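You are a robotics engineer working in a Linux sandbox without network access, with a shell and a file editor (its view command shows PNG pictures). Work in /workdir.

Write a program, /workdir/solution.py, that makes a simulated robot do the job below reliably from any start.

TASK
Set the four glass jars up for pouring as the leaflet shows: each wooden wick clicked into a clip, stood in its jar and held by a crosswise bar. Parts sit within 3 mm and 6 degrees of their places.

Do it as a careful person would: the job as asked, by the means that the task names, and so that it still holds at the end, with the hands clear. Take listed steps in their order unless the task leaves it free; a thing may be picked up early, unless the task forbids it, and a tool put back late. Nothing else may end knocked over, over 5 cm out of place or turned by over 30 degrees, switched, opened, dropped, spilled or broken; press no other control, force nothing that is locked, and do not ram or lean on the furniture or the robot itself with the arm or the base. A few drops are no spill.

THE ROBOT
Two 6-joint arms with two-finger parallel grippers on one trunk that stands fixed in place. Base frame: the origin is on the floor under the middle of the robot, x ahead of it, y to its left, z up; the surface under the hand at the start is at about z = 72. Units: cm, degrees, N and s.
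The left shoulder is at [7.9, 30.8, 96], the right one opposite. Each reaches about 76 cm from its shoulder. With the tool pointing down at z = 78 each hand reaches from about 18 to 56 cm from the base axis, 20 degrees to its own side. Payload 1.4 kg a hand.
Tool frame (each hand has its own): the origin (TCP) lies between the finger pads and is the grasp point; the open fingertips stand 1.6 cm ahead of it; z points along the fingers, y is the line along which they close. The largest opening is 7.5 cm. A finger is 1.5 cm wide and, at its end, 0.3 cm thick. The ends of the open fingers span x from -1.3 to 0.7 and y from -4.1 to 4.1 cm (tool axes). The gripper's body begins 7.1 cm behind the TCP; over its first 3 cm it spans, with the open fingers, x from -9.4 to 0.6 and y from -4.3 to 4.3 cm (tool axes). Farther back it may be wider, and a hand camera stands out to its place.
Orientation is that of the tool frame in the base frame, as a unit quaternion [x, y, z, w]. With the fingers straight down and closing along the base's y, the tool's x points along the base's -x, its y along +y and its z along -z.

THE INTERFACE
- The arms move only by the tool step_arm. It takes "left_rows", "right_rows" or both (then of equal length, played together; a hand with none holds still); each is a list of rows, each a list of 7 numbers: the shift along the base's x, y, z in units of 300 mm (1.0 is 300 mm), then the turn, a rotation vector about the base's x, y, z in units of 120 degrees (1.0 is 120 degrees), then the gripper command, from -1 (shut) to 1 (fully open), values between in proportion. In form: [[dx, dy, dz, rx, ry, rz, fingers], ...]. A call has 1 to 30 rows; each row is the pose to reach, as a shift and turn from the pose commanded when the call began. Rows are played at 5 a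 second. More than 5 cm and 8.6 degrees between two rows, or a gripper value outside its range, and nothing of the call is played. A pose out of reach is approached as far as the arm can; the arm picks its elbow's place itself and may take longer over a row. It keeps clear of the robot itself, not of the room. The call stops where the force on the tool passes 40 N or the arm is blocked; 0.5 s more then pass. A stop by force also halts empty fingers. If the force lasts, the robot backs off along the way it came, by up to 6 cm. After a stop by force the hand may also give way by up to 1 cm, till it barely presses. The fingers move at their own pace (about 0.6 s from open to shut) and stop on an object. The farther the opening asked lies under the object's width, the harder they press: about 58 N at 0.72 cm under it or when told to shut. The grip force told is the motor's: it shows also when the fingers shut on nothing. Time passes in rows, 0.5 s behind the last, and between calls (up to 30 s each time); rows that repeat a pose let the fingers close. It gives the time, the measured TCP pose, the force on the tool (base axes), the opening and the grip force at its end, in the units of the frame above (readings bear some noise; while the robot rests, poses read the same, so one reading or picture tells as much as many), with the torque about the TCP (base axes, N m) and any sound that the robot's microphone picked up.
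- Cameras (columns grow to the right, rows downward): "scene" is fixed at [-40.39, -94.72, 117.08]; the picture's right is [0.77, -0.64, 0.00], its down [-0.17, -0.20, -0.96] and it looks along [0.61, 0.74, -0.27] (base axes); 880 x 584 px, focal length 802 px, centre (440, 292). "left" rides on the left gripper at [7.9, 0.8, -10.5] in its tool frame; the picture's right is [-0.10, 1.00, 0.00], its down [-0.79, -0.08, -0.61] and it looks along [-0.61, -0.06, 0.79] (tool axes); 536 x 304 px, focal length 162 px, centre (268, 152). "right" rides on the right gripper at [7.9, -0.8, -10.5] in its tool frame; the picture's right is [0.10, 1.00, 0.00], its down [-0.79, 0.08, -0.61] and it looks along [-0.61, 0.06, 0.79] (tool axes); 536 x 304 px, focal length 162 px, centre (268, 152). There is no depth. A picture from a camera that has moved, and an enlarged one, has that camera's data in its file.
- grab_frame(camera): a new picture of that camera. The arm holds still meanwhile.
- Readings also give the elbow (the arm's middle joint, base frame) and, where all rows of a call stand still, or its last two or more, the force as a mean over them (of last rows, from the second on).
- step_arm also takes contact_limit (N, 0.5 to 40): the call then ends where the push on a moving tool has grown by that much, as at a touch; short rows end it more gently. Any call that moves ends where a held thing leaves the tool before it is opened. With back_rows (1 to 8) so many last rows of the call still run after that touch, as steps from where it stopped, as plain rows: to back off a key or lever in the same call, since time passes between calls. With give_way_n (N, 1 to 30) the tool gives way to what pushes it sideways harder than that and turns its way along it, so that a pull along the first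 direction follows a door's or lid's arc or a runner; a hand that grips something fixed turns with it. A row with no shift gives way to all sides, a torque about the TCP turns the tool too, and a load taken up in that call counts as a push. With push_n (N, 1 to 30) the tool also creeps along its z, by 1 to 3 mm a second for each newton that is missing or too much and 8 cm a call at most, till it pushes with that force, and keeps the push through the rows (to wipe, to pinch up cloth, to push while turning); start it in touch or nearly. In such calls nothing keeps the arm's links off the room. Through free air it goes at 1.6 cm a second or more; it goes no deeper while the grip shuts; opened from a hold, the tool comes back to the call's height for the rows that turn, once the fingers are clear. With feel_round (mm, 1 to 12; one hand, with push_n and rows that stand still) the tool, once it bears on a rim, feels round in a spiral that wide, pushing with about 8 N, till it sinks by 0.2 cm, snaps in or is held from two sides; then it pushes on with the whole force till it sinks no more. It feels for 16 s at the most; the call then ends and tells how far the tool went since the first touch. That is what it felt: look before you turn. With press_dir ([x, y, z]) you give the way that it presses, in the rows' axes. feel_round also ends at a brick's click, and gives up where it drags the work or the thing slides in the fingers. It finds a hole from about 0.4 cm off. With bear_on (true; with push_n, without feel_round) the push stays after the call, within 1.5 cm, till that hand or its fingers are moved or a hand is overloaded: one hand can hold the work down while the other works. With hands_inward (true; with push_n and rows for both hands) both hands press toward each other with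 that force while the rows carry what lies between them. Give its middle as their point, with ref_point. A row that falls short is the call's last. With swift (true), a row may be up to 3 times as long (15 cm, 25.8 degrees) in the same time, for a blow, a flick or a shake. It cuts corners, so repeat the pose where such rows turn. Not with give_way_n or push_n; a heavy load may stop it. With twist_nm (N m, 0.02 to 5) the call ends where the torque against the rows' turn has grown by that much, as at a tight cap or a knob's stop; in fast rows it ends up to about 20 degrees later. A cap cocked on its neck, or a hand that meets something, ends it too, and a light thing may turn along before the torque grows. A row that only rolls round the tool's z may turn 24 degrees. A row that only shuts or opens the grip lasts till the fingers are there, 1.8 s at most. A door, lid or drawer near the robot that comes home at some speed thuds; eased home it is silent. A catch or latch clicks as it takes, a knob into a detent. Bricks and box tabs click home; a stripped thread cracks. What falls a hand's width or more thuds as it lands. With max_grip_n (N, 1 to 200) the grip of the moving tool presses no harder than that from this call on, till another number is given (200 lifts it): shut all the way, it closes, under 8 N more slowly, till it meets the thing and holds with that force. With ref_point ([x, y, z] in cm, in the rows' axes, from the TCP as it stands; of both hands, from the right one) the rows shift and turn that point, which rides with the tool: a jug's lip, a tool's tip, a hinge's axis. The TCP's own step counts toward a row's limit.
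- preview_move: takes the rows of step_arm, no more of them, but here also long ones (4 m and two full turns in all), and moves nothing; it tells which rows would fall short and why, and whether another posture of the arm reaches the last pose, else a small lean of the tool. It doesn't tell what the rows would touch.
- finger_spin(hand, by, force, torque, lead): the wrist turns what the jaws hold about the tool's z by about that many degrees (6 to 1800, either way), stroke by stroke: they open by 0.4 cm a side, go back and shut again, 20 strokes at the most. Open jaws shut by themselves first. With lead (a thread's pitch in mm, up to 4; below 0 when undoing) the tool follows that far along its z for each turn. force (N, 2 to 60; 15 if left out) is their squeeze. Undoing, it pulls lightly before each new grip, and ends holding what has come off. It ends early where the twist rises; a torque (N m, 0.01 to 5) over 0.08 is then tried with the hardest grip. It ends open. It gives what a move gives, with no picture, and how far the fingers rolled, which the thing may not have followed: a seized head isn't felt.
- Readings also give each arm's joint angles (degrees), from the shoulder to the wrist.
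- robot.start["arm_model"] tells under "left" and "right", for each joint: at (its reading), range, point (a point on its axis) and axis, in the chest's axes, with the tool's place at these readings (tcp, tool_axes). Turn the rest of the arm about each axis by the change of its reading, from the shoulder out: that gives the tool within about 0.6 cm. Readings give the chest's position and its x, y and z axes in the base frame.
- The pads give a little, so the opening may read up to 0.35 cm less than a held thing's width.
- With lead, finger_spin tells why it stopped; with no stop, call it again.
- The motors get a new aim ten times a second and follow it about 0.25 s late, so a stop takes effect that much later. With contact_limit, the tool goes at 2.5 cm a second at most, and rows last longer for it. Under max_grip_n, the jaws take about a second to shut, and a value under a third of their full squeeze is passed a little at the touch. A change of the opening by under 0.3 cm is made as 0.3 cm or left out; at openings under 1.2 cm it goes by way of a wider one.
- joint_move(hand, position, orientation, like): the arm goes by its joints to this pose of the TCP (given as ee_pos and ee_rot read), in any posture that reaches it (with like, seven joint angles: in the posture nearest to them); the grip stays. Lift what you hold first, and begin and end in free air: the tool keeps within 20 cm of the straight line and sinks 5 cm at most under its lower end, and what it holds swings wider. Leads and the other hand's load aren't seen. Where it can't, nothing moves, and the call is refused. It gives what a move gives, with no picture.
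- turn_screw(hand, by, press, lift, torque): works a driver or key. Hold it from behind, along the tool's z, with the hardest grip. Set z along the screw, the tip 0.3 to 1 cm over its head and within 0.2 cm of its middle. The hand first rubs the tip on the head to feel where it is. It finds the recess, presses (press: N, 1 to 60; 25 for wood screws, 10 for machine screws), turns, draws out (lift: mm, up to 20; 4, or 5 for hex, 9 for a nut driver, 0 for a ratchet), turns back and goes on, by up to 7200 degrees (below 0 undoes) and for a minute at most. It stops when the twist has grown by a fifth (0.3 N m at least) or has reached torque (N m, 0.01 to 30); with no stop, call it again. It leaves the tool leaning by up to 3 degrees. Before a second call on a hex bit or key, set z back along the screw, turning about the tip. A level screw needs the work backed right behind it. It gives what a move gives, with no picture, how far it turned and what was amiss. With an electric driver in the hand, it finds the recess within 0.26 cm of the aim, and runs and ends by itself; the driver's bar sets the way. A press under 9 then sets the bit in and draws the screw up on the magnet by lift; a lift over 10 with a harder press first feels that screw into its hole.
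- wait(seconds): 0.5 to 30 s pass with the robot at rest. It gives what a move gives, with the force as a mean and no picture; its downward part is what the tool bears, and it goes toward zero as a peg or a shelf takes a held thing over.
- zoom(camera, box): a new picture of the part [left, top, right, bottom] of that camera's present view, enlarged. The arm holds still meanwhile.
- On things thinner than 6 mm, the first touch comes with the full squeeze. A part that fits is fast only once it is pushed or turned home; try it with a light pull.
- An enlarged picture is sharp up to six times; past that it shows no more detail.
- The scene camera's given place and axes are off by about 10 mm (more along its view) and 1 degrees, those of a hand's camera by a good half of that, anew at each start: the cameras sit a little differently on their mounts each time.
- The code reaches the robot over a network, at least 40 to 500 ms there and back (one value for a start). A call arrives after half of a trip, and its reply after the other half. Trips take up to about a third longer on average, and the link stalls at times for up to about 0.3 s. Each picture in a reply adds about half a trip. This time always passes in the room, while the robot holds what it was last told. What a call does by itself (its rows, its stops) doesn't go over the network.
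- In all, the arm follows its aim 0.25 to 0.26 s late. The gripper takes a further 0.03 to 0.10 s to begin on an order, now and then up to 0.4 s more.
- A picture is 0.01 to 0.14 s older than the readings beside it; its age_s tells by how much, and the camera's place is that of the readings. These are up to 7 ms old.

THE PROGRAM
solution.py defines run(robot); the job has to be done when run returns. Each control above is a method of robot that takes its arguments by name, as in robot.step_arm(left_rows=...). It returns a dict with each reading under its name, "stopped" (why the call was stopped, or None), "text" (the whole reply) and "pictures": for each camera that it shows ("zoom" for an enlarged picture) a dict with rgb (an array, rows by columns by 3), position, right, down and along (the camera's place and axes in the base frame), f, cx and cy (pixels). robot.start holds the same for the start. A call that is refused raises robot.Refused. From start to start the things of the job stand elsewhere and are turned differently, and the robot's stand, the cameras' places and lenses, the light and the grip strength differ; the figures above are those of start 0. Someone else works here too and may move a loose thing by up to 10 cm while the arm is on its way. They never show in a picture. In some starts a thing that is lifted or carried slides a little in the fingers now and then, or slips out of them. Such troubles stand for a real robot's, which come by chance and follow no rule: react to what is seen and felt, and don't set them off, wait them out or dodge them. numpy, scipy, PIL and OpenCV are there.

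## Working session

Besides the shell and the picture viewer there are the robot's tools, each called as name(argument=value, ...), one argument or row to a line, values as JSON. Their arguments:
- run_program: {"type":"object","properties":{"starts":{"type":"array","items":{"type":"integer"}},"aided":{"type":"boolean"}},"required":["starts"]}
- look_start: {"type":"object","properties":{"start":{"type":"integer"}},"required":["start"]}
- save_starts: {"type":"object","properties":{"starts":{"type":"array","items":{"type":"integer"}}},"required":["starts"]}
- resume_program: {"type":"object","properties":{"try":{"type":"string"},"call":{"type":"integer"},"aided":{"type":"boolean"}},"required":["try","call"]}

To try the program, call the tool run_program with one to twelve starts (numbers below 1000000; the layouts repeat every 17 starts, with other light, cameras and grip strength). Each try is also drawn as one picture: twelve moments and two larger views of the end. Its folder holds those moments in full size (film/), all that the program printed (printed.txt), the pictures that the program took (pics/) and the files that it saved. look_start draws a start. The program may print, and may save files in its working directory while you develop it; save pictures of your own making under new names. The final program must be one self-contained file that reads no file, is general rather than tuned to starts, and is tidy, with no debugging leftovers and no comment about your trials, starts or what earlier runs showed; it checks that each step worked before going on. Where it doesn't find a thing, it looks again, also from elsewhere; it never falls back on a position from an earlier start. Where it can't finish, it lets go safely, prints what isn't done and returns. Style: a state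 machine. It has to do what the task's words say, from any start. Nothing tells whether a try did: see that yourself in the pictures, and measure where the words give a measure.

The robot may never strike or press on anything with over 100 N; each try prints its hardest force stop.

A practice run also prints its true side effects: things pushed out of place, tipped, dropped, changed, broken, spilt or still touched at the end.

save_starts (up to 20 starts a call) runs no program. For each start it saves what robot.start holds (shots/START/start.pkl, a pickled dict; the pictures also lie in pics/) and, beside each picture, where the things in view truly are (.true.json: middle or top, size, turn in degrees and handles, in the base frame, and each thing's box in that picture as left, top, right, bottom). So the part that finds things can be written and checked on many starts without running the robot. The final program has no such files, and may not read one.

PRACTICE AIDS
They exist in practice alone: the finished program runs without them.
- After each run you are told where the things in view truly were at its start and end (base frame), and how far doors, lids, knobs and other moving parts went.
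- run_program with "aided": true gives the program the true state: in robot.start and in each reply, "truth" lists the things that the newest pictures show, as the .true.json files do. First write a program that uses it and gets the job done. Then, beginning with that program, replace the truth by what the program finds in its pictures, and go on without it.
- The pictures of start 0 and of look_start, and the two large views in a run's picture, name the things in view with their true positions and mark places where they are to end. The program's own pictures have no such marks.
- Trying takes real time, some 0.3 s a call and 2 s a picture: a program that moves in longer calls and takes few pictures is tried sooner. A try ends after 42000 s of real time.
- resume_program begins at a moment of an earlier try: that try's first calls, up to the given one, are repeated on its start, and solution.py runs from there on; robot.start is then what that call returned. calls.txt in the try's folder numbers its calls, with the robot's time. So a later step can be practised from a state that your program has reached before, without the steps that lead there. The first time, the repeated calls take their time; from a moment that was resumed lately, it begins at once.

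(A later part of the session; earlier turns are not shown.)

run_program(
  starts=[95,92,102,103,104,105,106,107],
)

```text
start 95: the program ran to its end; ended at 923 s after 702 calls; force stops 0; side effects: none; picture: runs/039_start95/film.png
truly, at the start (base frame, cm): pouring jig middle [47.1, 8.1, 73.4], turned -89.0 degrees; glass jar middle [41.9, 43.6, 75.8], turned -90.0 degrees; wick clip middle [48.0, -16.4, 73.4], turned 0.0 degrees; centring bar middle [33.6, -13.0, 72.9], turned -118.0 degrees; glass jar middle [41.9, 34.4, 75.8], turned -90.0 degrees; wick clip middle [48.0, -21.8, 73.4], turned 0.0 degrees; centring bar middle [39.7, -21.8, 73.6], turned 0.0 degrees; glass jar middle [51.1, 34.4, 75.8], turned -90.0 degrees; wick clip middle [50.4, -28.2, 73.4], turned 146.0 degrees; centring bar middle [39.7, -27.2, 73.6], turned 0.0 degrees; glass jar middle [51.1, 43.6, 75.8], turned -90.0 degrees; wick clip middle [49.0, -36.6, 73.1], turned 82.0 degrees; centring bar middle [38.9, -37.9, 73.2], turned -165.0 degrees; wooden wick middle [54.0, -16.3, 77.5], turned 0.0 degrees; wooden wick middle [54.0, -21.9, 77.5], turned 0.0 degrees; wooden wick middle [54.0, -27.1, 77.5], turned 0.0 degrees
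truly, at the end (base frame, cm): pouring jig middle [47.1, 8.1, 73.4], turned -89.0 degrees; glass jar middle [47.0, 20.4, 76.4], turned -69.0 degrees; wick clip middle [47.1, 20.4, 74.1], turned 0.0 degrees; centring bar middle [47.0, 20.4, 79.9], turned 0.0 degrees; glass jar middle [47.2, 4.0, 76.4], turned -109.0 degrees; wick clip middle [47.1, 12.3, 74.1], turned 1.0 degrees; centring bar middle [47.1, 12.3, 79.9], turned -179.0 degrees; glass jar middle [47.3, -4.2, 76.4], turned -130.0 degrees; wick clip middle [47.0, 4.1, 74.1], turned -179.0 degrees; centring bar middle [47.3, -4.2, 79.9], turned 1.0 degrees; glass jar middle [47.1, 12.3, 76.4], turned -129.0 degrees; wick clip middle [47.4, -4.1, 74.2], turned -179.0 degrees; centring bar middle [47.2, 4.0, 79.9], turned -179.0 degrees; wooden wick middle [47.1, 20.4, 78.4], turned 0.0 degrees; wooden wick middle [47.1, 12.3, 78.4], turned 1.0 degrees; wooden wick middle [47.0, 4.1, 78.4], turned 1.0 degrees
all four jars are set up

start 92: the program ran to its end; ended at 1002 s after 777 calls; force stops 0; side effects: none; picture: runs/039_start92/film.png
truly, at the start (base frame, cm): pouring jig middle [49.4, 11.1, 73.4], turned -90.0 degrees; glass jar middle [41.9, 48.6, 75.8], turned -90.0 degrees; wick clip middle [48.0, -11.4, 73.4], turned 0.0 degrees; centring bar middle [39.1, -9.4, 73.2], turned -86.0 degrees; glass jar middle [43.3, 41.1, 75.8], turned 106.0 degrees; wick clip middle [48.0, -16.8, 73.4], turned 0.0 degrees; centring bar middle [39.7, -16.8, 73.6], turned 0.0 degrees; glass jar middle [51.1, 39.4, 75.8], turned -90.0 degrees; wick clip middle [48.0, -22.2, 73.4], turned 0.0 degrees; centring bar middle [36.8, -24.0, 73.2], turned -5.0 degrees; glass jar middle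 [51.1, 48.6, 75.8], turned -90.0 degrees; wick clip middle [49.7, -32.3, 72.6], turned -81.0 degrees; centring bar middle [34.9, -31.3, 73.2], turned -145.0 degrees; wooden wick middle [54.0, -11.3, 77.5], turned 0.0 degrees; wooden wick middle [54.0, -16.9, 77.5], turned 0.0 degrees; wooden wick middle [54.0, -22.1, 77.5], turned 0.0 degrees
truly, at the end (base frame, cm): pouring jig middle [49.4, 11.1, 73.4], turned -90.0 degrees; glass jar middle [49.4, 23.5, 76.4], turned -90.0 degrees; wick clip middle [49.4, 23.4, 74.1], turned 0.0 degrees; centring bar middle [49.4, 23.4, 79.9], turned -1.0 degrees; glass jar middle [49.5, 7.0, 76.4], turned -14.0 degrees; wick clip middle [49.5, 15.2, 74.1], turned -1.0 degrees; centring bar middle [49.4, 15.2, 79.9], turned -3.0 degrees; glass jar middle [49.3, -1.2, 76.4], turned -151.0 degrees; wick clip middle [49.3, 7.2, 74.2], turned 0.0 degrees; centring bar middle [49.5, 7.3, 79.9], turned 2.0 degrees; glass jar middle [49.4, 15.3, 76.4], turned -90.0 degrees; wick clip middle [49.4, -1.2, 74.1], turned 0.0 degrees; centring bar middle [49.3, -1.3, 79.9], turned 180.0 degrees; wooden wick middle [49.4, 23.4, 78.4], turned 0.0 degrees; wooden wick middle [49.5, 15.2, 78.4], turned -2.0 degrees; wooden wick middle [49.3, 7.2, 78.4], turned 0.0 degrees
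all four jars are set up

start 102: the program ran to its end; ended at 1159 s after 723 calls; force stops 0; side effects: none; picture: runs/039_start102/film.png
truly, at the start (base frame, cm): pouring jig middle [44.3, 13.1, 73.4], turned -95.0 degrees; glass jar middle [36.9, 48.6, 75.8], turned -90.0 degrees; wick clip middle [43.0, -11.4, 73.4], turned 0.0 degrees; centring bar middle [27.7, -6.7, 72.8], turned 89.0 degrees; glass jar middle [36.9, 39.4, 75.8], turned -90.0 degrees; wick clip middle [43.0, -16.8, 73.4], turned 0.0 degrees; centring bar middle [34.7, -16.8, 73.6], turned 0.0 degrees; glass jar middle [46.1, 39.4, 75.8], turned -90.0 degrees; wick clip middle [43.0, -22.2, 73.4], turned 0.0 degrees; centring bar middle [34.7, -22.2, 73.6], turned 0.0 degrees; glass jar middle [46.1, 48.6, 75.8], turned -90.0 degrees; wick clip middle [43.0, -27.6, 73.4], turned 0.0 degrees; centring bar middle [35.4, -29.8, 73.6], turned 36.0 degrees; wooden wick middle [49.0, -11.3, 77.5], turned 0.0 degrees; wooden wick middle [49.0, -16.9, 77.5], turned 0.0 degrees; wooden wick middle [49.0, -22.1, 77.5], turned 0.0 degrees
truly, at the end (base frame, cm): pouring jig middle [44.3, 13.1, 73.4], turned -95.0 degrees; glass jar middle [45.3, 25.4, 76.4], turned -174.0 degrees; wick clip middle [45.4, 25.3, 74.1], turned -6.0 degrees; centring bar middle [45.4, 25.3, 79.9], turned 174.0 degrees; glass jar middle [44.7, 17.1, 76.4], turned 141.0 degrees; wick clip middle [44.7, 17.1, 74.1], turned -6.0 degrees; centring bar middle [44.6, 17.2, 79.9], turned -5.0 degrees; glass jar middle [43.3, 0.9, 76.4], turned -134.0 degrees; wick clip middle [43.9, 9.1, 74.1], turned -4.0 degrees; centring bar middle [44.0, 9.1, 79.9], turned -5.0 degrees; glass jar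 middle [43.9, 9.1, 76.4], turned -95.0 degrees; wick clip middle [43.3, 0.8, 74.1], turned -5.0 degrees; centring bar middle [43.2, 0.9, 79.9], turned -6.0 degrees; wooden wick middle [45.4, 25.3, 78.4], turned -5.0 degrees; wooden wick middle [44.7, 17.1, 78.4], turned -5.0 degrees; wooden wick middle [43.9, 9.1, 78.4], turned -4.0 degrees
all four jars are set up

start 103: the program ran to its end; ended at 1014 s after 862 calls; force stops 0; side effects: none; picture: runs/039_start103/film.png
truly, at the start (base frame, cm): pouring jig middle [48.8, 9.6, 73.4], turned -88.0 degrees; glass jar middle [46.9, 43.6, 75.8], turned -90.0 degrees; wick clip middle [52.6, -15.4, 73.4], turned -56.0 degrees; centring bar middle [40.7, -14.3, 73.2], turned 105.0 degrees; glass jar middle [46.9, 34.4, 75.8], turned -90.0 degrees; wick clip middle [48.6, -22.3, 73.4], turned -8.0 degrees; centring bar middle [39.6, -21.8, 73.2], turned -13.0 degrees; glass jar middle [54.6, 35.1, 75.8], turned -157.0 degrees; wick clip middle [53.9, -26.1, 73.4], turned -73.0 degrees; centring bar middle [44.7, -27.2, 73.6], turned 0.0 degrees; glass jar middle [56.1, 43.6, 75.8], turned -90.0 degrees; wick clip middle [58.7, -37.3, 72.6], turned -147.0 degrees; centring bar middle [42.3, -37.4, 73.1], turned 177.0 degrees; wooden wick middle [59.0, -16.3, 77.5], turned 0.0 degrees; wooden wick middle [59.0, -21.9, 77.5], turned 0.0 degrees; wooden wick middle [59.0, -27.1, 77.5], turned 0.0 degrees
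truly, at the end (base frame, cm): pouring jig middle [48.8, 9.6, 73.4], turned -88.0 degrees; glass jar middle [48.6, 13.7, 76.4], turned -148.0 degrees; wick clip middle [48.7, 13.7, 74.1], turned 2.0 degrees; centring bar middle [48.4, 22.0, 79.9], turned -179.0 degrees; glass jar middle [49.2, -2.7, 76.4], turned -88.0 degrees; wick clip middle [48.3, 22.0, 74.1], turned 2.0 degrees; centring bar middle [48.9, 5.4, 79.9], turned 3.0 degrees; glass jar middle [48.9, 5.5, 76.4], turned 145.0 degrees; wick clip middle [49.0, 5.4, 74.1], turned 2.0 degrees; centring bar middle [48.7, 13.7, 79.9], turned -178.0 degrees; glass jar middle [48.4, 21.9, 76.4], turned -108.0 degrees; centring bar middle [49.2, -2.7, 79.9], turned -178.0 degrees; wooden wick middle [48.3, 22.0, 78.4], turned 2.0 degrees; wooden wick middle [48.7, 13.7, 78.4], turned 2.0 degrees; wooden wick middle [49.0, 5.4, 78.4], turned 2.0 degrees; wooden wick middle [49.2, -2.7, 78.4], turned -1.0 degrees
the bar does not sit right
all four jars are set up

start 104: the program ran to its end; ended at 878 s after 666 calls; force stops 0; side effects: none; picture: runs/039_start104/film.png
truly, at the start (base frame, cm): pouring jig middle [44.2, 8.1, 73.4], turned 99.0 degrees; glass jar middle [41.9, 43.6, 75.8], turned -90.0 degrees; wick clip middle [47.1, -15.6, 73.4], turned -1.0 degrees; centring bar middle [38.8, -15.4, 73.6], turned -1.0 degrees; glass jar middle [41.9, 34.4, 75.8], turned -90.0 degrees; wick clip middle [47.0, -21.0, 73.4], turned -1.0 degrees; centring bar middle [38.7, -20.8, 73.6], turned -1.0 degrees; glass jar middle [49.4, 35.4, 75.8], turned 14.0 degrees; wick clip middle [46.9, -26.4, 73.4], turned -1.0 degrees; centring bar middle [38.6, -26.2, 73.6], turned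 -1.0 degrees; glass jar middle [51.1, 43.6, 75.8], turned -90.0 degrees; wick clip middle [51.8, -39.3, 72.6], turned 40.0 degrees; centring bar middle [38.5, -31.6, 73.6], turned -1.0 degrees; wooden wick middle [53.1, -15.6, 77.5], turned -1.0 degrees; wooden wick middle [53.0, -21.2, 77.5], turned -1.0 degrees; wooden wick middle [52.9, -26.4, 77.5], turned -1.0 degrees
truly, at the end (base frame, cm): pouring jig middle [44.2, 8.1, 73.4], turned 99.0 degrees; glass jar middle [43.5, 12.1, 76.4], turned -121.0 degrees; wick clip middle [42.3, 20.2, 74.1], turned 9.0 degrees; centring bar middle [42.2, 20.2, 79.9], turned 9.0 degrees; glass jar middle [44.7, 4.0, 76.4], turned -98.0 degrees; wick clip middle [43.4, 12.1, 74.1], turned 9.0 degrees; centring bar middle [43.4, 12.1, 79.9], turned -172.0 degrees; glass jar middle [46.1, -4.1, 76.4], turned -57.0 degrees; wick clip middle [44.8, 4.0, 74.1], turned 9.0 degrees; centring bar middle [44.7, 3.9, 79.9], turned 9.0 degrees; glass jar middle [42.2, 20.2, 76.4], turned -160.0 degrees; wick clip middle [46.0, -4.0, 74.1], turned 9.0 degrees; centring bar middle [46.1, -4.0, 79.9], turned 8.0 degrees; wooden wick middle [42.3, 20.2, 78.4], turned 9.0 degrees; wooden wick middle [43.4, 12.1, 78.4], turned 9.0 degrees; wooden wick middle [44.8, 4.0, 78.4], turned 9.0 degrees
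all four jars are set up

start 105: the program ran to its end; ended at 1006 s after 769 calls; force stops 0; side effects: none; picture: runs/039_start105/film.png
truly, at the start (base frame, cm): pouring jig middle [36.9, 12.2, 73.4], turned -91.0 degrees; glass jar middle [31.9, 48.6, 75.8], turned -90.0 degrees; wick clip middle [40.1, -12.9, 73.4], turned -111.0 degrees; centring bar middle [29.7, -11.4, 73.6], turned 0.0 degrees; glass jar middle [31.9, 39.4, 75.8], turned -90.0 degrees; wick clip middle [38.0, -16.8, 73.4], turned 0.0 degrees; centring bar middle [29.7, -16.8, 73.6], turned 0.0 degrees; glass jar middle [40.9, 40.6, 75.8], turned -78.0 degrees; wick clip middle [39.8, -24.5, 73.4], turned 72.0 degrees; centring bar middle [29.7, -22.2, 73.6], turned 0.0 degrees; glass jar middle [41.1, 48.6, 75.8], turned -90.0 degrees; wick clip middle [36.1, -32.6, 72.6], turned 124.0 degrees; centring bar middle [26.8, -29.2, 73.2], turned -15.0 degrees; wooden wick middle [44.0, -11.3, 77.5], turned 0.0 degrees; wooden wick middle [44.0, -16.9, 77.5], turned 0.0 degrees; wooden wick middle [44.0, -22.1, 77.5], turned 0.0 degrees
truly, at the end (base frame, cm): pouring jig middle [36.9, 12.2, 73.4], turned -91.0 degrees; glass jar middle [36.9, 16.3, 76.4], turned 128.0 degrees; wick clip middle [37.1, 24.6, 74.1], turned 178.0 degrees; centring bar middle [36.9, 16.3, 79.9], turned -1.0 degrees; glass jar middle [37.1, 24.5, 76.4], turned -92.0 degrees; wick clip middle [37.0, 16.3, 74.1], turned -1.0 degrees; centring bar middle [37.2, 24.5, 79.9], turned 179.0 degrees; glass jar middle [36.5, -0.1, 76.4], turned 180.0 degrees; wick clip middle [36.9, 8.1, 74.2], turned 0.0 degrees; centring bar middle [36.7, 8.1, 79.9], turned -1.0 degrees; glass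 jar middle [36.8, 8.0, 76.4], turned 168.0 degrees; wick clip middle [36.7, -0.2, 74.1], turned 179.0 degrees; centring bar middle [36.6, -0.1, 79.9], turned -179.0 degrees; wooden wick middle [37.1, 24.6, 78.4], turned -2.0 degrees; wooden wick middle [37.0, 16.3, 78.4], turned -2.0 degrees; wooden wick middle [36.9, 8.1, 78.4], turned -1.0 degrees
a bar is not where it was
all four jars are set up

start 106: the program ran to its end; ended at 1111 s after 783 calls; force stops 0; side effects: none; picture: runs/039_start106/film.png
truly, at the start (base frame, cm): pouring jig middle [45.7, 9.0, 73.4], turned -96.0 degrees; glass jar middle [43.1, 42.9, 75.8], turned 100.0 degrees; wick clip middle [48.8, -14.5, 73.4], turned 108.0 degrees; centring bar middle [34.4, -13.7, 73.2], turned -16.0 degrees; glass jar middle [41.9, 34.4, 75.8], turned -90.0 degrees; wick clip middle [46.7, -20.9, 73.4], turned -3.0 degrees; centring bar middle [38.5, -20.4, 73.6], turned -3.0 degrees; glass jar middle [51.1, 34.4, 75.8], turned -90.0 degrees; wick clip middle [46.4, -26.3, 73.4], turned -3.0 degrees; centring bar middle [38.1, -25.8, 73.6], turned -3.0 degrees; glass jar middle [51.1, 43.6, 75.8], turned -90.0 degrees; wick clip middle [46.9, -32.7, 73.4], turned 31.0 degrees; centring bar middle [40.4, -34.7, 73.2], turned 138.0 degrees; wooden wick middle [53.1, -15.7, 77.5], turned -3.0 degrees; wooden wick middle [52.7, -21.3, 77.5], turned -3.0 degrees; wooden wick middle [52.4, -26.5, 77.5], turned -3.0 degrees
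truly, at the end (base frame, cm): pouring jig middle [45.7, 9.0, 73.4], turned -96.0 degrees; glass jar middle [46.1, 13.1, 76.4], turned 46.0 degrees; wick clip middle [45.3, 5.0, 74.2], turned -7.0 degrees; centring bar middle [47.1, 21.4, 79.9], turned -7.0 degrees; glass jar middle [45.3, 5.0, 76.4], turned -113.0 degrees; wick clip middle [47.1, 21.3, 74.2], turned -7.0 degrees; centring bar middle [46.1, 13.2, 79.9], turned 173.0 degrees; glass jar middle [44.3, -3.2, 76.4], turned -137.0 degrees; wick clip middle [46.2, 13.1, 74.1], turned -7.0 degrees; centring bar middle [44.3, -3.2, 79.9], turned -8.0 degrees; glass jar middle [47.1, 21.3, 76.4], turned -96.0 degrees; wick clip middle [44.4, -3.2, 74.1], turned -6.0 degrees; centring bar middle [45.3, 4.9, 79.9], turned 172.0 degrees; wooden wick middle [47.1, 21.3, 78.4], turned -7.0 degrees; wooden wick middle [46.2, 13.1, 78.4], turned -7.0 degrees; wooden wick middle [45.3, 5.0, 78.4], turned -7.0 degrees
all four jars are set up

start 107: the program ran to its end; ended at 1010 s after 803 calls; force stops 0; side effects: none; picture: runs/039_start107/film.png
truly, at the start (base frame, cm): pouring jig middle [48.7, 27.9, 73.4], turned -90.0 degrees; glass jar middle [41.9, 63.6, 75.8], turned -90.0 degrees; wick clip middle [46.2, 5.0, 73.4], turned 153.0 degrees; centring bar middle [39.7, 3.6, 73.6], turned 0.0 degrees; glass jar middle [43.0, 55.1, 75.8], turned 52.0 degrees; wick clip middle [50.3, -0.8, 73.4], turned 110.0 degrees; centring bar middle [39.7, -1.8, 73.6], turned 0.0 degrees; glass jar middle [51.1, 54.4, 75.8], turned -90.0 degrees; wick clip middle [47.4, -8.6, 73.4], turned 136.0 degrees; centring bar middle [39.7, -7.2, 73.6], turned 0.0 degrees; glass jar middle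 [51.1, 63.6, 75.8], turned -90.0 degrees; wick clip middle [50.7, -17.9, 72.6], turned -78.0 degrees; centring bar middle [35.3, -15.1, 73.2], turned 179.0 degrees; wooden wick middle [54.0, 3.7, 77.5], turned 0.0 degrees; wooden wick middle [54.0, -1.9, 77.5], turned 0.0 degrees; wooden wick middle [54.0, -7.1, 77.5], turned 0.0 degrees
truly, at the end (base frame, cm): pouring jig middle [48.7, 27.9, 73.4], turned -90.0 degrees; glass jar middle [48.6, 32.0, 76.4], turned -129.0 degrees; wick clip middle [48.7, 40.1, 74.2], turned -179.0 degrees; centring bar middle [48.5, 40.1, 79.9], turned 0.0 degrees; glass jar middle [48.7, 23.8, 76.4], turned -27.0 degrees; wick clip middle [48.7, 31.9, 74.1], turned -180.0 degrees; centring bar middle [48.6, 31.9, 79.9], turned 0.0 degrees; glass jar middle [48.7, 15.6, 76.4], turned -130.0 degrees; wick clip middle [48.8, 23.8, 74.2], turned -180.0 degrees; centring bar middle [48.6, 23.8, 79.9], turned 0.0 degrees; glass jar middle [48.6, 40.1, 76.4], turned 145.0 degrees; wick clip middle [48.7, 15.7, 74.1], turned -179.0 degrees; centring bar middle [48.8, 15.7, 79.9], turned -179.0 degrees; wooden wick middle [48.7, 40.1, 78.4], turned 0.0 degrees; wooden wick middle [48.7, 31.9, 78.4], turned 0.0 degrees; wooden wick middle [48.7, 23.8, 78.4], turned 0.0 degrees
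the left arm stopped in row 6 (left hand): the held thing left the tool; the commanded pose is now the measured one
all four jars are set up
```

```bash
cd /workdir && cat res.py; python res.py 039; grep -n "RESULT\|pressed\|TROUBLE\|clip on" runs/039_start103/dbg.txt | cut -c1-150 | tail -48
```

```text
import sys,re,glob,numpy as np
np.set_printoptions(precision=2,suppress=True,linewidth=200)
for run in sys.argv[1:]:
  for d in sorted(glob.glob(f'runs/{run}*')):
    last={}; 
    for l in open(d+'/dbg.txt'):
        m=re.search(r'RESULT (jar|clipped wick|bar) (\d) \[(.*?)\] (\S+) (\S+) (\w+)',l)
        if m: last.setdefault((m[1][0],int(m[2])),[]).append((np.array([float(x) for x in m[3].split()]),float(m[5]),m[6]))
    print(d[5:])
    for k in 'jcb':
        print('  ',k,' | '.join(' '.join('%.2f%s'%(np.hypot(*v[0][:2]),'' if v[2]=='True' else '!') for v in last.get((k,p),[])) for p in range(4)))
039_start102
   j 0.01 | 0.03 | 0.03 | 0.09
   c 0.05 0.04 0.05 0.08 | 0.09 0.07 0.07 0.06 | 0.07 0.07 0.09 0.09 | 0.11 0.08 0.08 0.09
   b 0.09 0.11 | 0.09 0.12 | 0.09 0.06 | 0.06 0.07
039_start103
   j 0.09 | 0.13 | 0.09 | 0.11 0.09
   c 0.10 0.05 0.18 0.18 | 0.09 0.10 0.04 0.03 | 0.08 0.06 0.10 0.10 | 0.13 0.13 0.25! 0.26! 0.06 0.06 0.02 0.02
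   b 0.11 0.09 | 0.04 0.03 | 0.09 0.09 | 0.08 0.05 0.06
039_start104
   j 0.03 | 0.07 | 0.12 | 0.08
   c 0.08 0.10 0.19 0.05 | 0.04 0.01 0.12 0.13 | 0.13 0.13 0.09 0.09 | 0.08 0.10 0.12 0.14
   b 0.04 0.01 | 0.09 0.09 | 0.11 0.11 | 0.06 0.07
039_start105
   j 0.05 | 0.04 | 0.10 | 0.14
   c 0.08 0.09 0.07 0.08 | 0.05 0.06 0.04 0.04 | 0.12 0.14 0.10 0.11 | 0.06 0.05 0.12 0.11
   b 0.10 0.07 | 0.08 0.09 | 0.08 0.09 | 0.03 0.05
039_start106
   j 0.04 | 0.07 | 0.10 | 0.02
   c 0.00 0.01 0.01 0.01 | 0.10 0.11 0.02 0.04 | 0.05 0.05 0.04 0.09 | 0.15 0.14 0.10 0.09
   b 0.13 0.09 | 0.06 0.07 | 0.09 0.07 | 0.09 0.09
039_start107
   j 0.03 | 0.07 | 0.06 | 0.11
   c 0.08 0.07 0.00 0.04 | 0.13 0.11 0.11 0.11 | 0.06 0.04 0.04 0.02 | 0.11 0.11 0.14 0.13
   b 0.06 0.12 | 0.11 0.14 | 0.13 0.16 | 0.12 0.11
039_start92
   j 0.09 | 0.02 | 0.04 | 0.09
   c 0.06 0.08 0.06 0.07 | 0.14 0.11 0.10 0.10 | 0.13 0.14 0.14 0.14 | 0.01 0.00 0.10 0.09
   b 0.06 0.07 | 0.04 0.04 | 0.24! 0.20 0.22! 0.21 | 0.20 0.21
039_start95
   j 0.07 | 0.04 | 0.03 | 0.03
   c 0.15 0.14 0.15 0.14 | 0.14 0.15 0.14 0.13 | 0.08 0.05 0.17 0.17 | 0.02 0.04 0.08 0.11
   b 0.02 0.06 | 0.08 0.06 | 0.04 0.04 | 0.00 0.03
197:[71 c136] RESULT jar 1 [-0.11  0.07  0.04] 0.82 0 True
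245:[91 c171] RESULT jar 0 [-0.09  0.02 -0.05] 0.78 0 True
270:[99 c188] clip on wick 0.33 [-0.    0.03  0.19  0.12  0.07  2.31]
331:[115 c223] pressed 8 snap [-0.6  0.  10.3] [-0.01  0.32  0.04 -0.29 -0.07  0.04]
336:[117 c229] clip on clipped wick 0.71 [ 0.02  0.   -0.02  0.1   0.14  0.75]
379:[131 c256] clip on clipped wick 0.68 [-0.02 -0.01  0.02  0.16  0.13  0.44]
410:[141 c278] RESULT clipped wick 0 [ 0.1  -0.03  0.  ] 0.18 0.34 True
436:[149 c296] clip on wick 0.29 [-0.3   0.02 -0.33 -0.02 -0.02  3.56]
466:[159 c314] pressed 16 snap [-2.6 -0.3 18.9] [ 0.08  0.82 -0.8   0.48 -0.3   0.07]
471:[161 c320] clip on clipped wick 0.64 [ 0.02 -0.03 -0.   -0.22 -0.27  0.09]
515:[175 c347] clip on clipped wick 0.68 [ 0.    0.   -0.03  0.01  0.28 -0.25]
565:[190 c384] RESULT clipped wick 1 [ 0.06 -0.07  0.  ] 0.68 -0.04 True
588:[198 c399] clip on wick 0.27 [-0.28  0.01 -0.34  0.31  0.05  2.9 ]
623:[209 c419] pressed 12 snap [-4.6 -1.4 12.5] [ 0.06  0.35  0.07 -0.1  -0.38  0.08]
628:[211 c425] clip on clipped wick 0.66 [ 0.02 -0.07 -0.04 -0.42 -0.2  -0.08]
691:[231 c471] RESULT clipped wick 2 [ 0.05 -0.06 -0.  ] 0.23 -0.27 True
709:[238 c483] clip on wick 0.22 [ 0.04  0.02  0.26 -1.76 -0.05  2.26]
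742:[248 c504] pressed 16 snap [-7.7  1.6 18.1] [ 0.01  0.88 -0.78  0.34  0.3   0.09]
747:[250 c510] clip on clipped wick 0.66 [ 0.    0.01 -0.01  0.17  0.17  0.23]
802:[266 c551] RESULT clipped wick 3 [ 0.1  -0.08  0.  ] 0.32 -0.36 True
833:[273 c567] RESULT clipped wick 0 [-0.03  0.04  0.19] 0.98 0.39 True
857:[281 c584] RESULT clipped wick 0 [-0.13  0.13  0.  ] 0.11 0.53 True
860:[282 c585] RESULT bar 0 [ 0.06  0.09 -0.  ] 0.46 -0.57 True
936:[302 c627] RESULT clipped wick 1 [ 0.06 -0.08  0.  ] 0.57 -0.13 True
964:[311 c647] RESULT clipped wick 1 [-0.03  0.03  0.  ] 0.41 0.25 True
967:[312 c648] RESULT bar 1 [ 0.03 -0.02 -0.  ] 0.33 0.07 True
996:[319 c662] RESULT clipped wick 2 [ 0.01 -0.06  0.  ] 0.28 -0.03 True
1025:[328 c683] RESULT clipped wick 2 [ 0.02 -0.1  -0.  ] 0.25 0.26 True
1028:[329 c684] RESULT bar 2 [ 0.03 -0.09  0.  ] 0.28 0.68 True
1078:[342 c714] RESULT clipped wick 3 [ 0.1  -0.09  0.  ] 0.36 0.07 True
1111:[353 c737] RESULT clipped wick 3 [ 0.04 -0.25  0.  ] 1.16 0.11 False
1114:[354 c738] RESULT bar 3 [-0.08 -0.01  0.  ] 0.27 0.45 True
1120:[356 c741] RESULT clipped wick 3 [ 0.04 -0.26  0.  ] 1.16 0.08 False
1122:[357 c742] RESULT jar 3 [-0.08 -0.05  0.04] 0.29 0 True
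1123:[357 c742] TROUBLE the bar does not sit right
1186:[375 c780] clip on clipped wick 0.65 [-0.06 -0.01  0.08  0.04  0.41  0.41]
1226:[389 c808] RESULT clipped wick 3 [-0.01  0.06 -0.  ] 0.13 -0.06 True
1258:[397 c824] RESULT clipped wick 3 [-0.01  0.06  0.  ] 0.19 0.27 True
1283:[405 c842] RESULT clipped wick 3 [ 0.02 -0.01  0.  ] 0.35 -2.66 True
1286:[406 c843] RESULT bar 3 [-0.05 -0.02  0.  ] 0.22 0.34 True
1296:[408 c847] RESULT clipped wick 0 [-0.13  0.13 -0.  ] 0.12 0.89 True
1299:[409 c848] RESULT bar 0 [ 0.03  0.08 -0.  ] 0.38 -0.67 True
1305:[411 c851] RESULT clipped wick 1 [-0.03  0.01  0.  ] 0.2 0.23 True
1308:[412 c852] RESULT bar 1 [ 0.   -0.03 -0.  ] 0.26 -0.04 True
1316:[414 c856] RESULT clipped wick 2 [ 0.03 -0.1   0.  ] 0.25 0.39 True
1319:[415 c857] RESULT bar 2 [-0.02 -0.09 -0.  ] 0.17 0.81 True
1325:[417 c860] RESULT clipped wick 3 [ 0.01 -0.02  0.  ] 0.4 -2.65 True
1328:[418 c861] RESULT bar 3 [-0.05 -0.03  0.  ] 0.16 0.3 True
```

View /workdir/runs/039_start103/film.png

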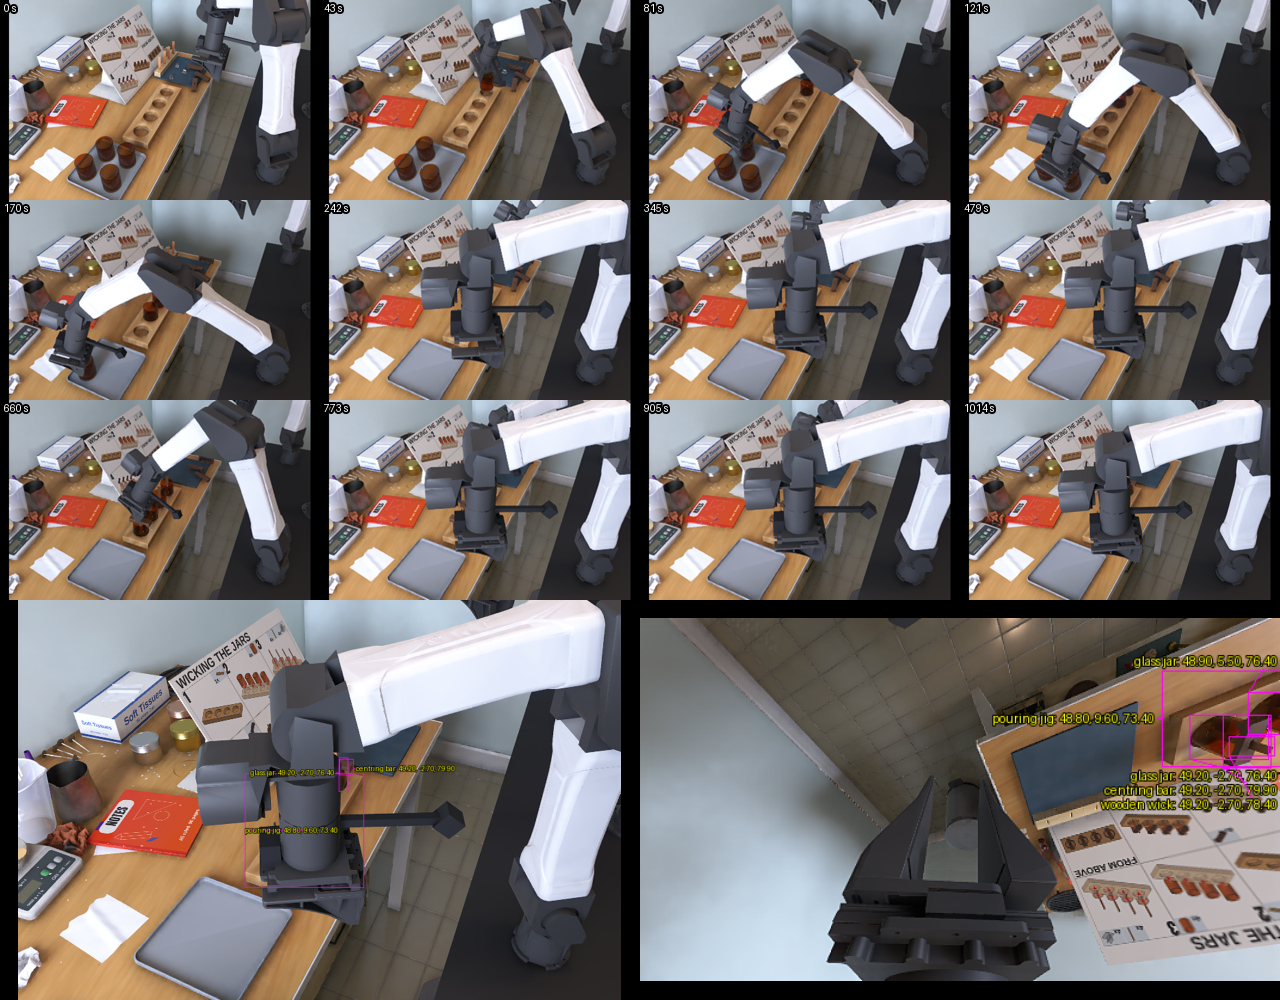

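```bash
cd /workdir && grep -n -B12 -A40 "TROUBLE" runs/039_start107/dbg.txt | grep -v "  miss\|  trim\|flatten" | cut -c1-200
```

```text
200-[75 c135] find jar 0.78 132 [-0.04  0.09  0.03  0.04  0.02 -0.  ] at [50.89 63.99 72.43  0.04  0.02  0.  ]
202-[76 c137] find jar 0.73 132 [-0.03  0.07  0.09 -0.32  0.61  0.  ] at [50.87 64.06 72.52 -0.29  0.63  0.  ]
203-[76 c137] steer 0.18 [ 0.11 -0.15]
204-[76 c137] grasp error [ 0.11 -0.15  0.08  0.28 -0.66 -0.28]
206-[76 c139] == deliver 172.6
207-[77 c140] load jar 0.75 93 [-0.01  0.    0.02  0.19 -0.07 -0.  ] in hand [ 0.07  0.01  0.02 -0.09  0.51  0.05] width 5.52
208-[77 c140] seating 0.01
209-[77 c140] == install 172.6
210-[77 c140] travel left [ 48.56  40.31  81.98   0.06 -27.35   0.35] height 82.96 q [-15.  29. 108.  13.  82. -14.]
211-[77 c141] REPLY step_arm stopped in row 6 (left hand): the held thing left the tool; the commanded pose is now the measured one ['stopped in row 6 (left hand): the held thing left the tool; the co
212:[77 c141] TROUBLE the left arm stopped in row 6 (left hand): the held thing left the tool; the commanded pose is now the measured one
213-[77 c141] == recover 175.9
215-[77 c144] == resume 180.6
216-[77 c144] == search 180.6
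217-[77 c144] travel left [ 42.82  58.79  92.25   0.   -19.6    0.  ] height 87.37 q [-39.  37.  68.  57.  77. -39.]
219-[78 c146] anchor left jig 0.63 318 [ 0.04 -0.13  0.24  0.75 -0.53  0.01] fix [-0.25 -0.18 -0.28  1.85  0.36  1.08]
220-[83 c151] survey centre [50.   59.34 72.  ]
221-[83 c151] scan jar 0.76 [ 47.66  59.87  75.25  44.36 -36.26 -39.27]
222-[84 c151] == resume 183.1
223-[84 c151] == choose 183.1
224-[84 c151] chosen 0 left jar 3.96 [ 47.66  59.87  75.25  44.36 -36.26 -39.27] lean 48.0
225-[84 c151] == fetch 183.1
226-[84 c151] travel left [ 45.25  56.93  80.42  29.76 -24.32  50.73] height 80.42 q [-32.  33. 112.  -7. 102.  13.]
228-[85 c153] find jar 0.8 136 [ 0.02  0.21  0.22 -0.06  0.05  0.09] at [ 47.68  60.08  75.47  44.42 -36.19 -39.17]
230-[86 c155] find jar 0.81 135 [-0.07  0.03  0.01  0.   -0.    0.06] at [ 47.61  60.11  75.48  44.45 -36.15 -39.12]
232-[87 c157] find jar 0.64 86 [-0.05 -0.03  0.   -0.03  0.02 -0.08] at [ 47.56  60.08  75.48  44.4  -36.21 -39.2 ]
233-[87 c157] steer 0.15 [ 0.03 -0.15]
234-[87 c157] grasp error [ 0.02 -0.15  0.02 -0.04 -0.11 -0.56]
236-[87 c159] == deliver 201.6
237-[88 c160] load jar 0.65 81 [-0.01  0.02 -0.03 -0.16  0.14  0.42] in hand [-0.04  0.02  0.11 -0.28  0.24 -0.31] width 5.56
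238-[88 c160] seating inf
239-[88 c160] relaying 0.63
240-[88 c160] == set_down 201.6
241-[88 c160] travel left [  36.02   13.23   79.5    39.96  -14.22 -110.43] height 83.28 q [ 51.  56.  88.  64. 129. -50.]
243-[89 c163] anchor left mat 0.6 134 [ 0.48  0.4   0.27 -0.15 -0.53 -0.05] fix [-0.21 -0.31 -0.04  0.98  0.59  1.02]
244-[90 c164] load jar 0.69 81 [-0.01 -0.02  0.01 -0.25  0.13 -0.  ] in hand [-0.05  0.02  0.08 -0.26 -0.03 -0.28] width 5.56
248-[90 c170] == choose 228.1
249-[90 c170] chosen 0 left jar 1.36 [ 36.82  12.2   73.41  -0.71  -1.94 159.98] lean 12.0
250-[90 c170] == fetch 228.1
251-[90 c170] travel left [ 36.48  12.32  83.4   -0.69 -13.81   0.14] height 83.4 q [ 30.  22. 113.  32.  95.  28.]
```

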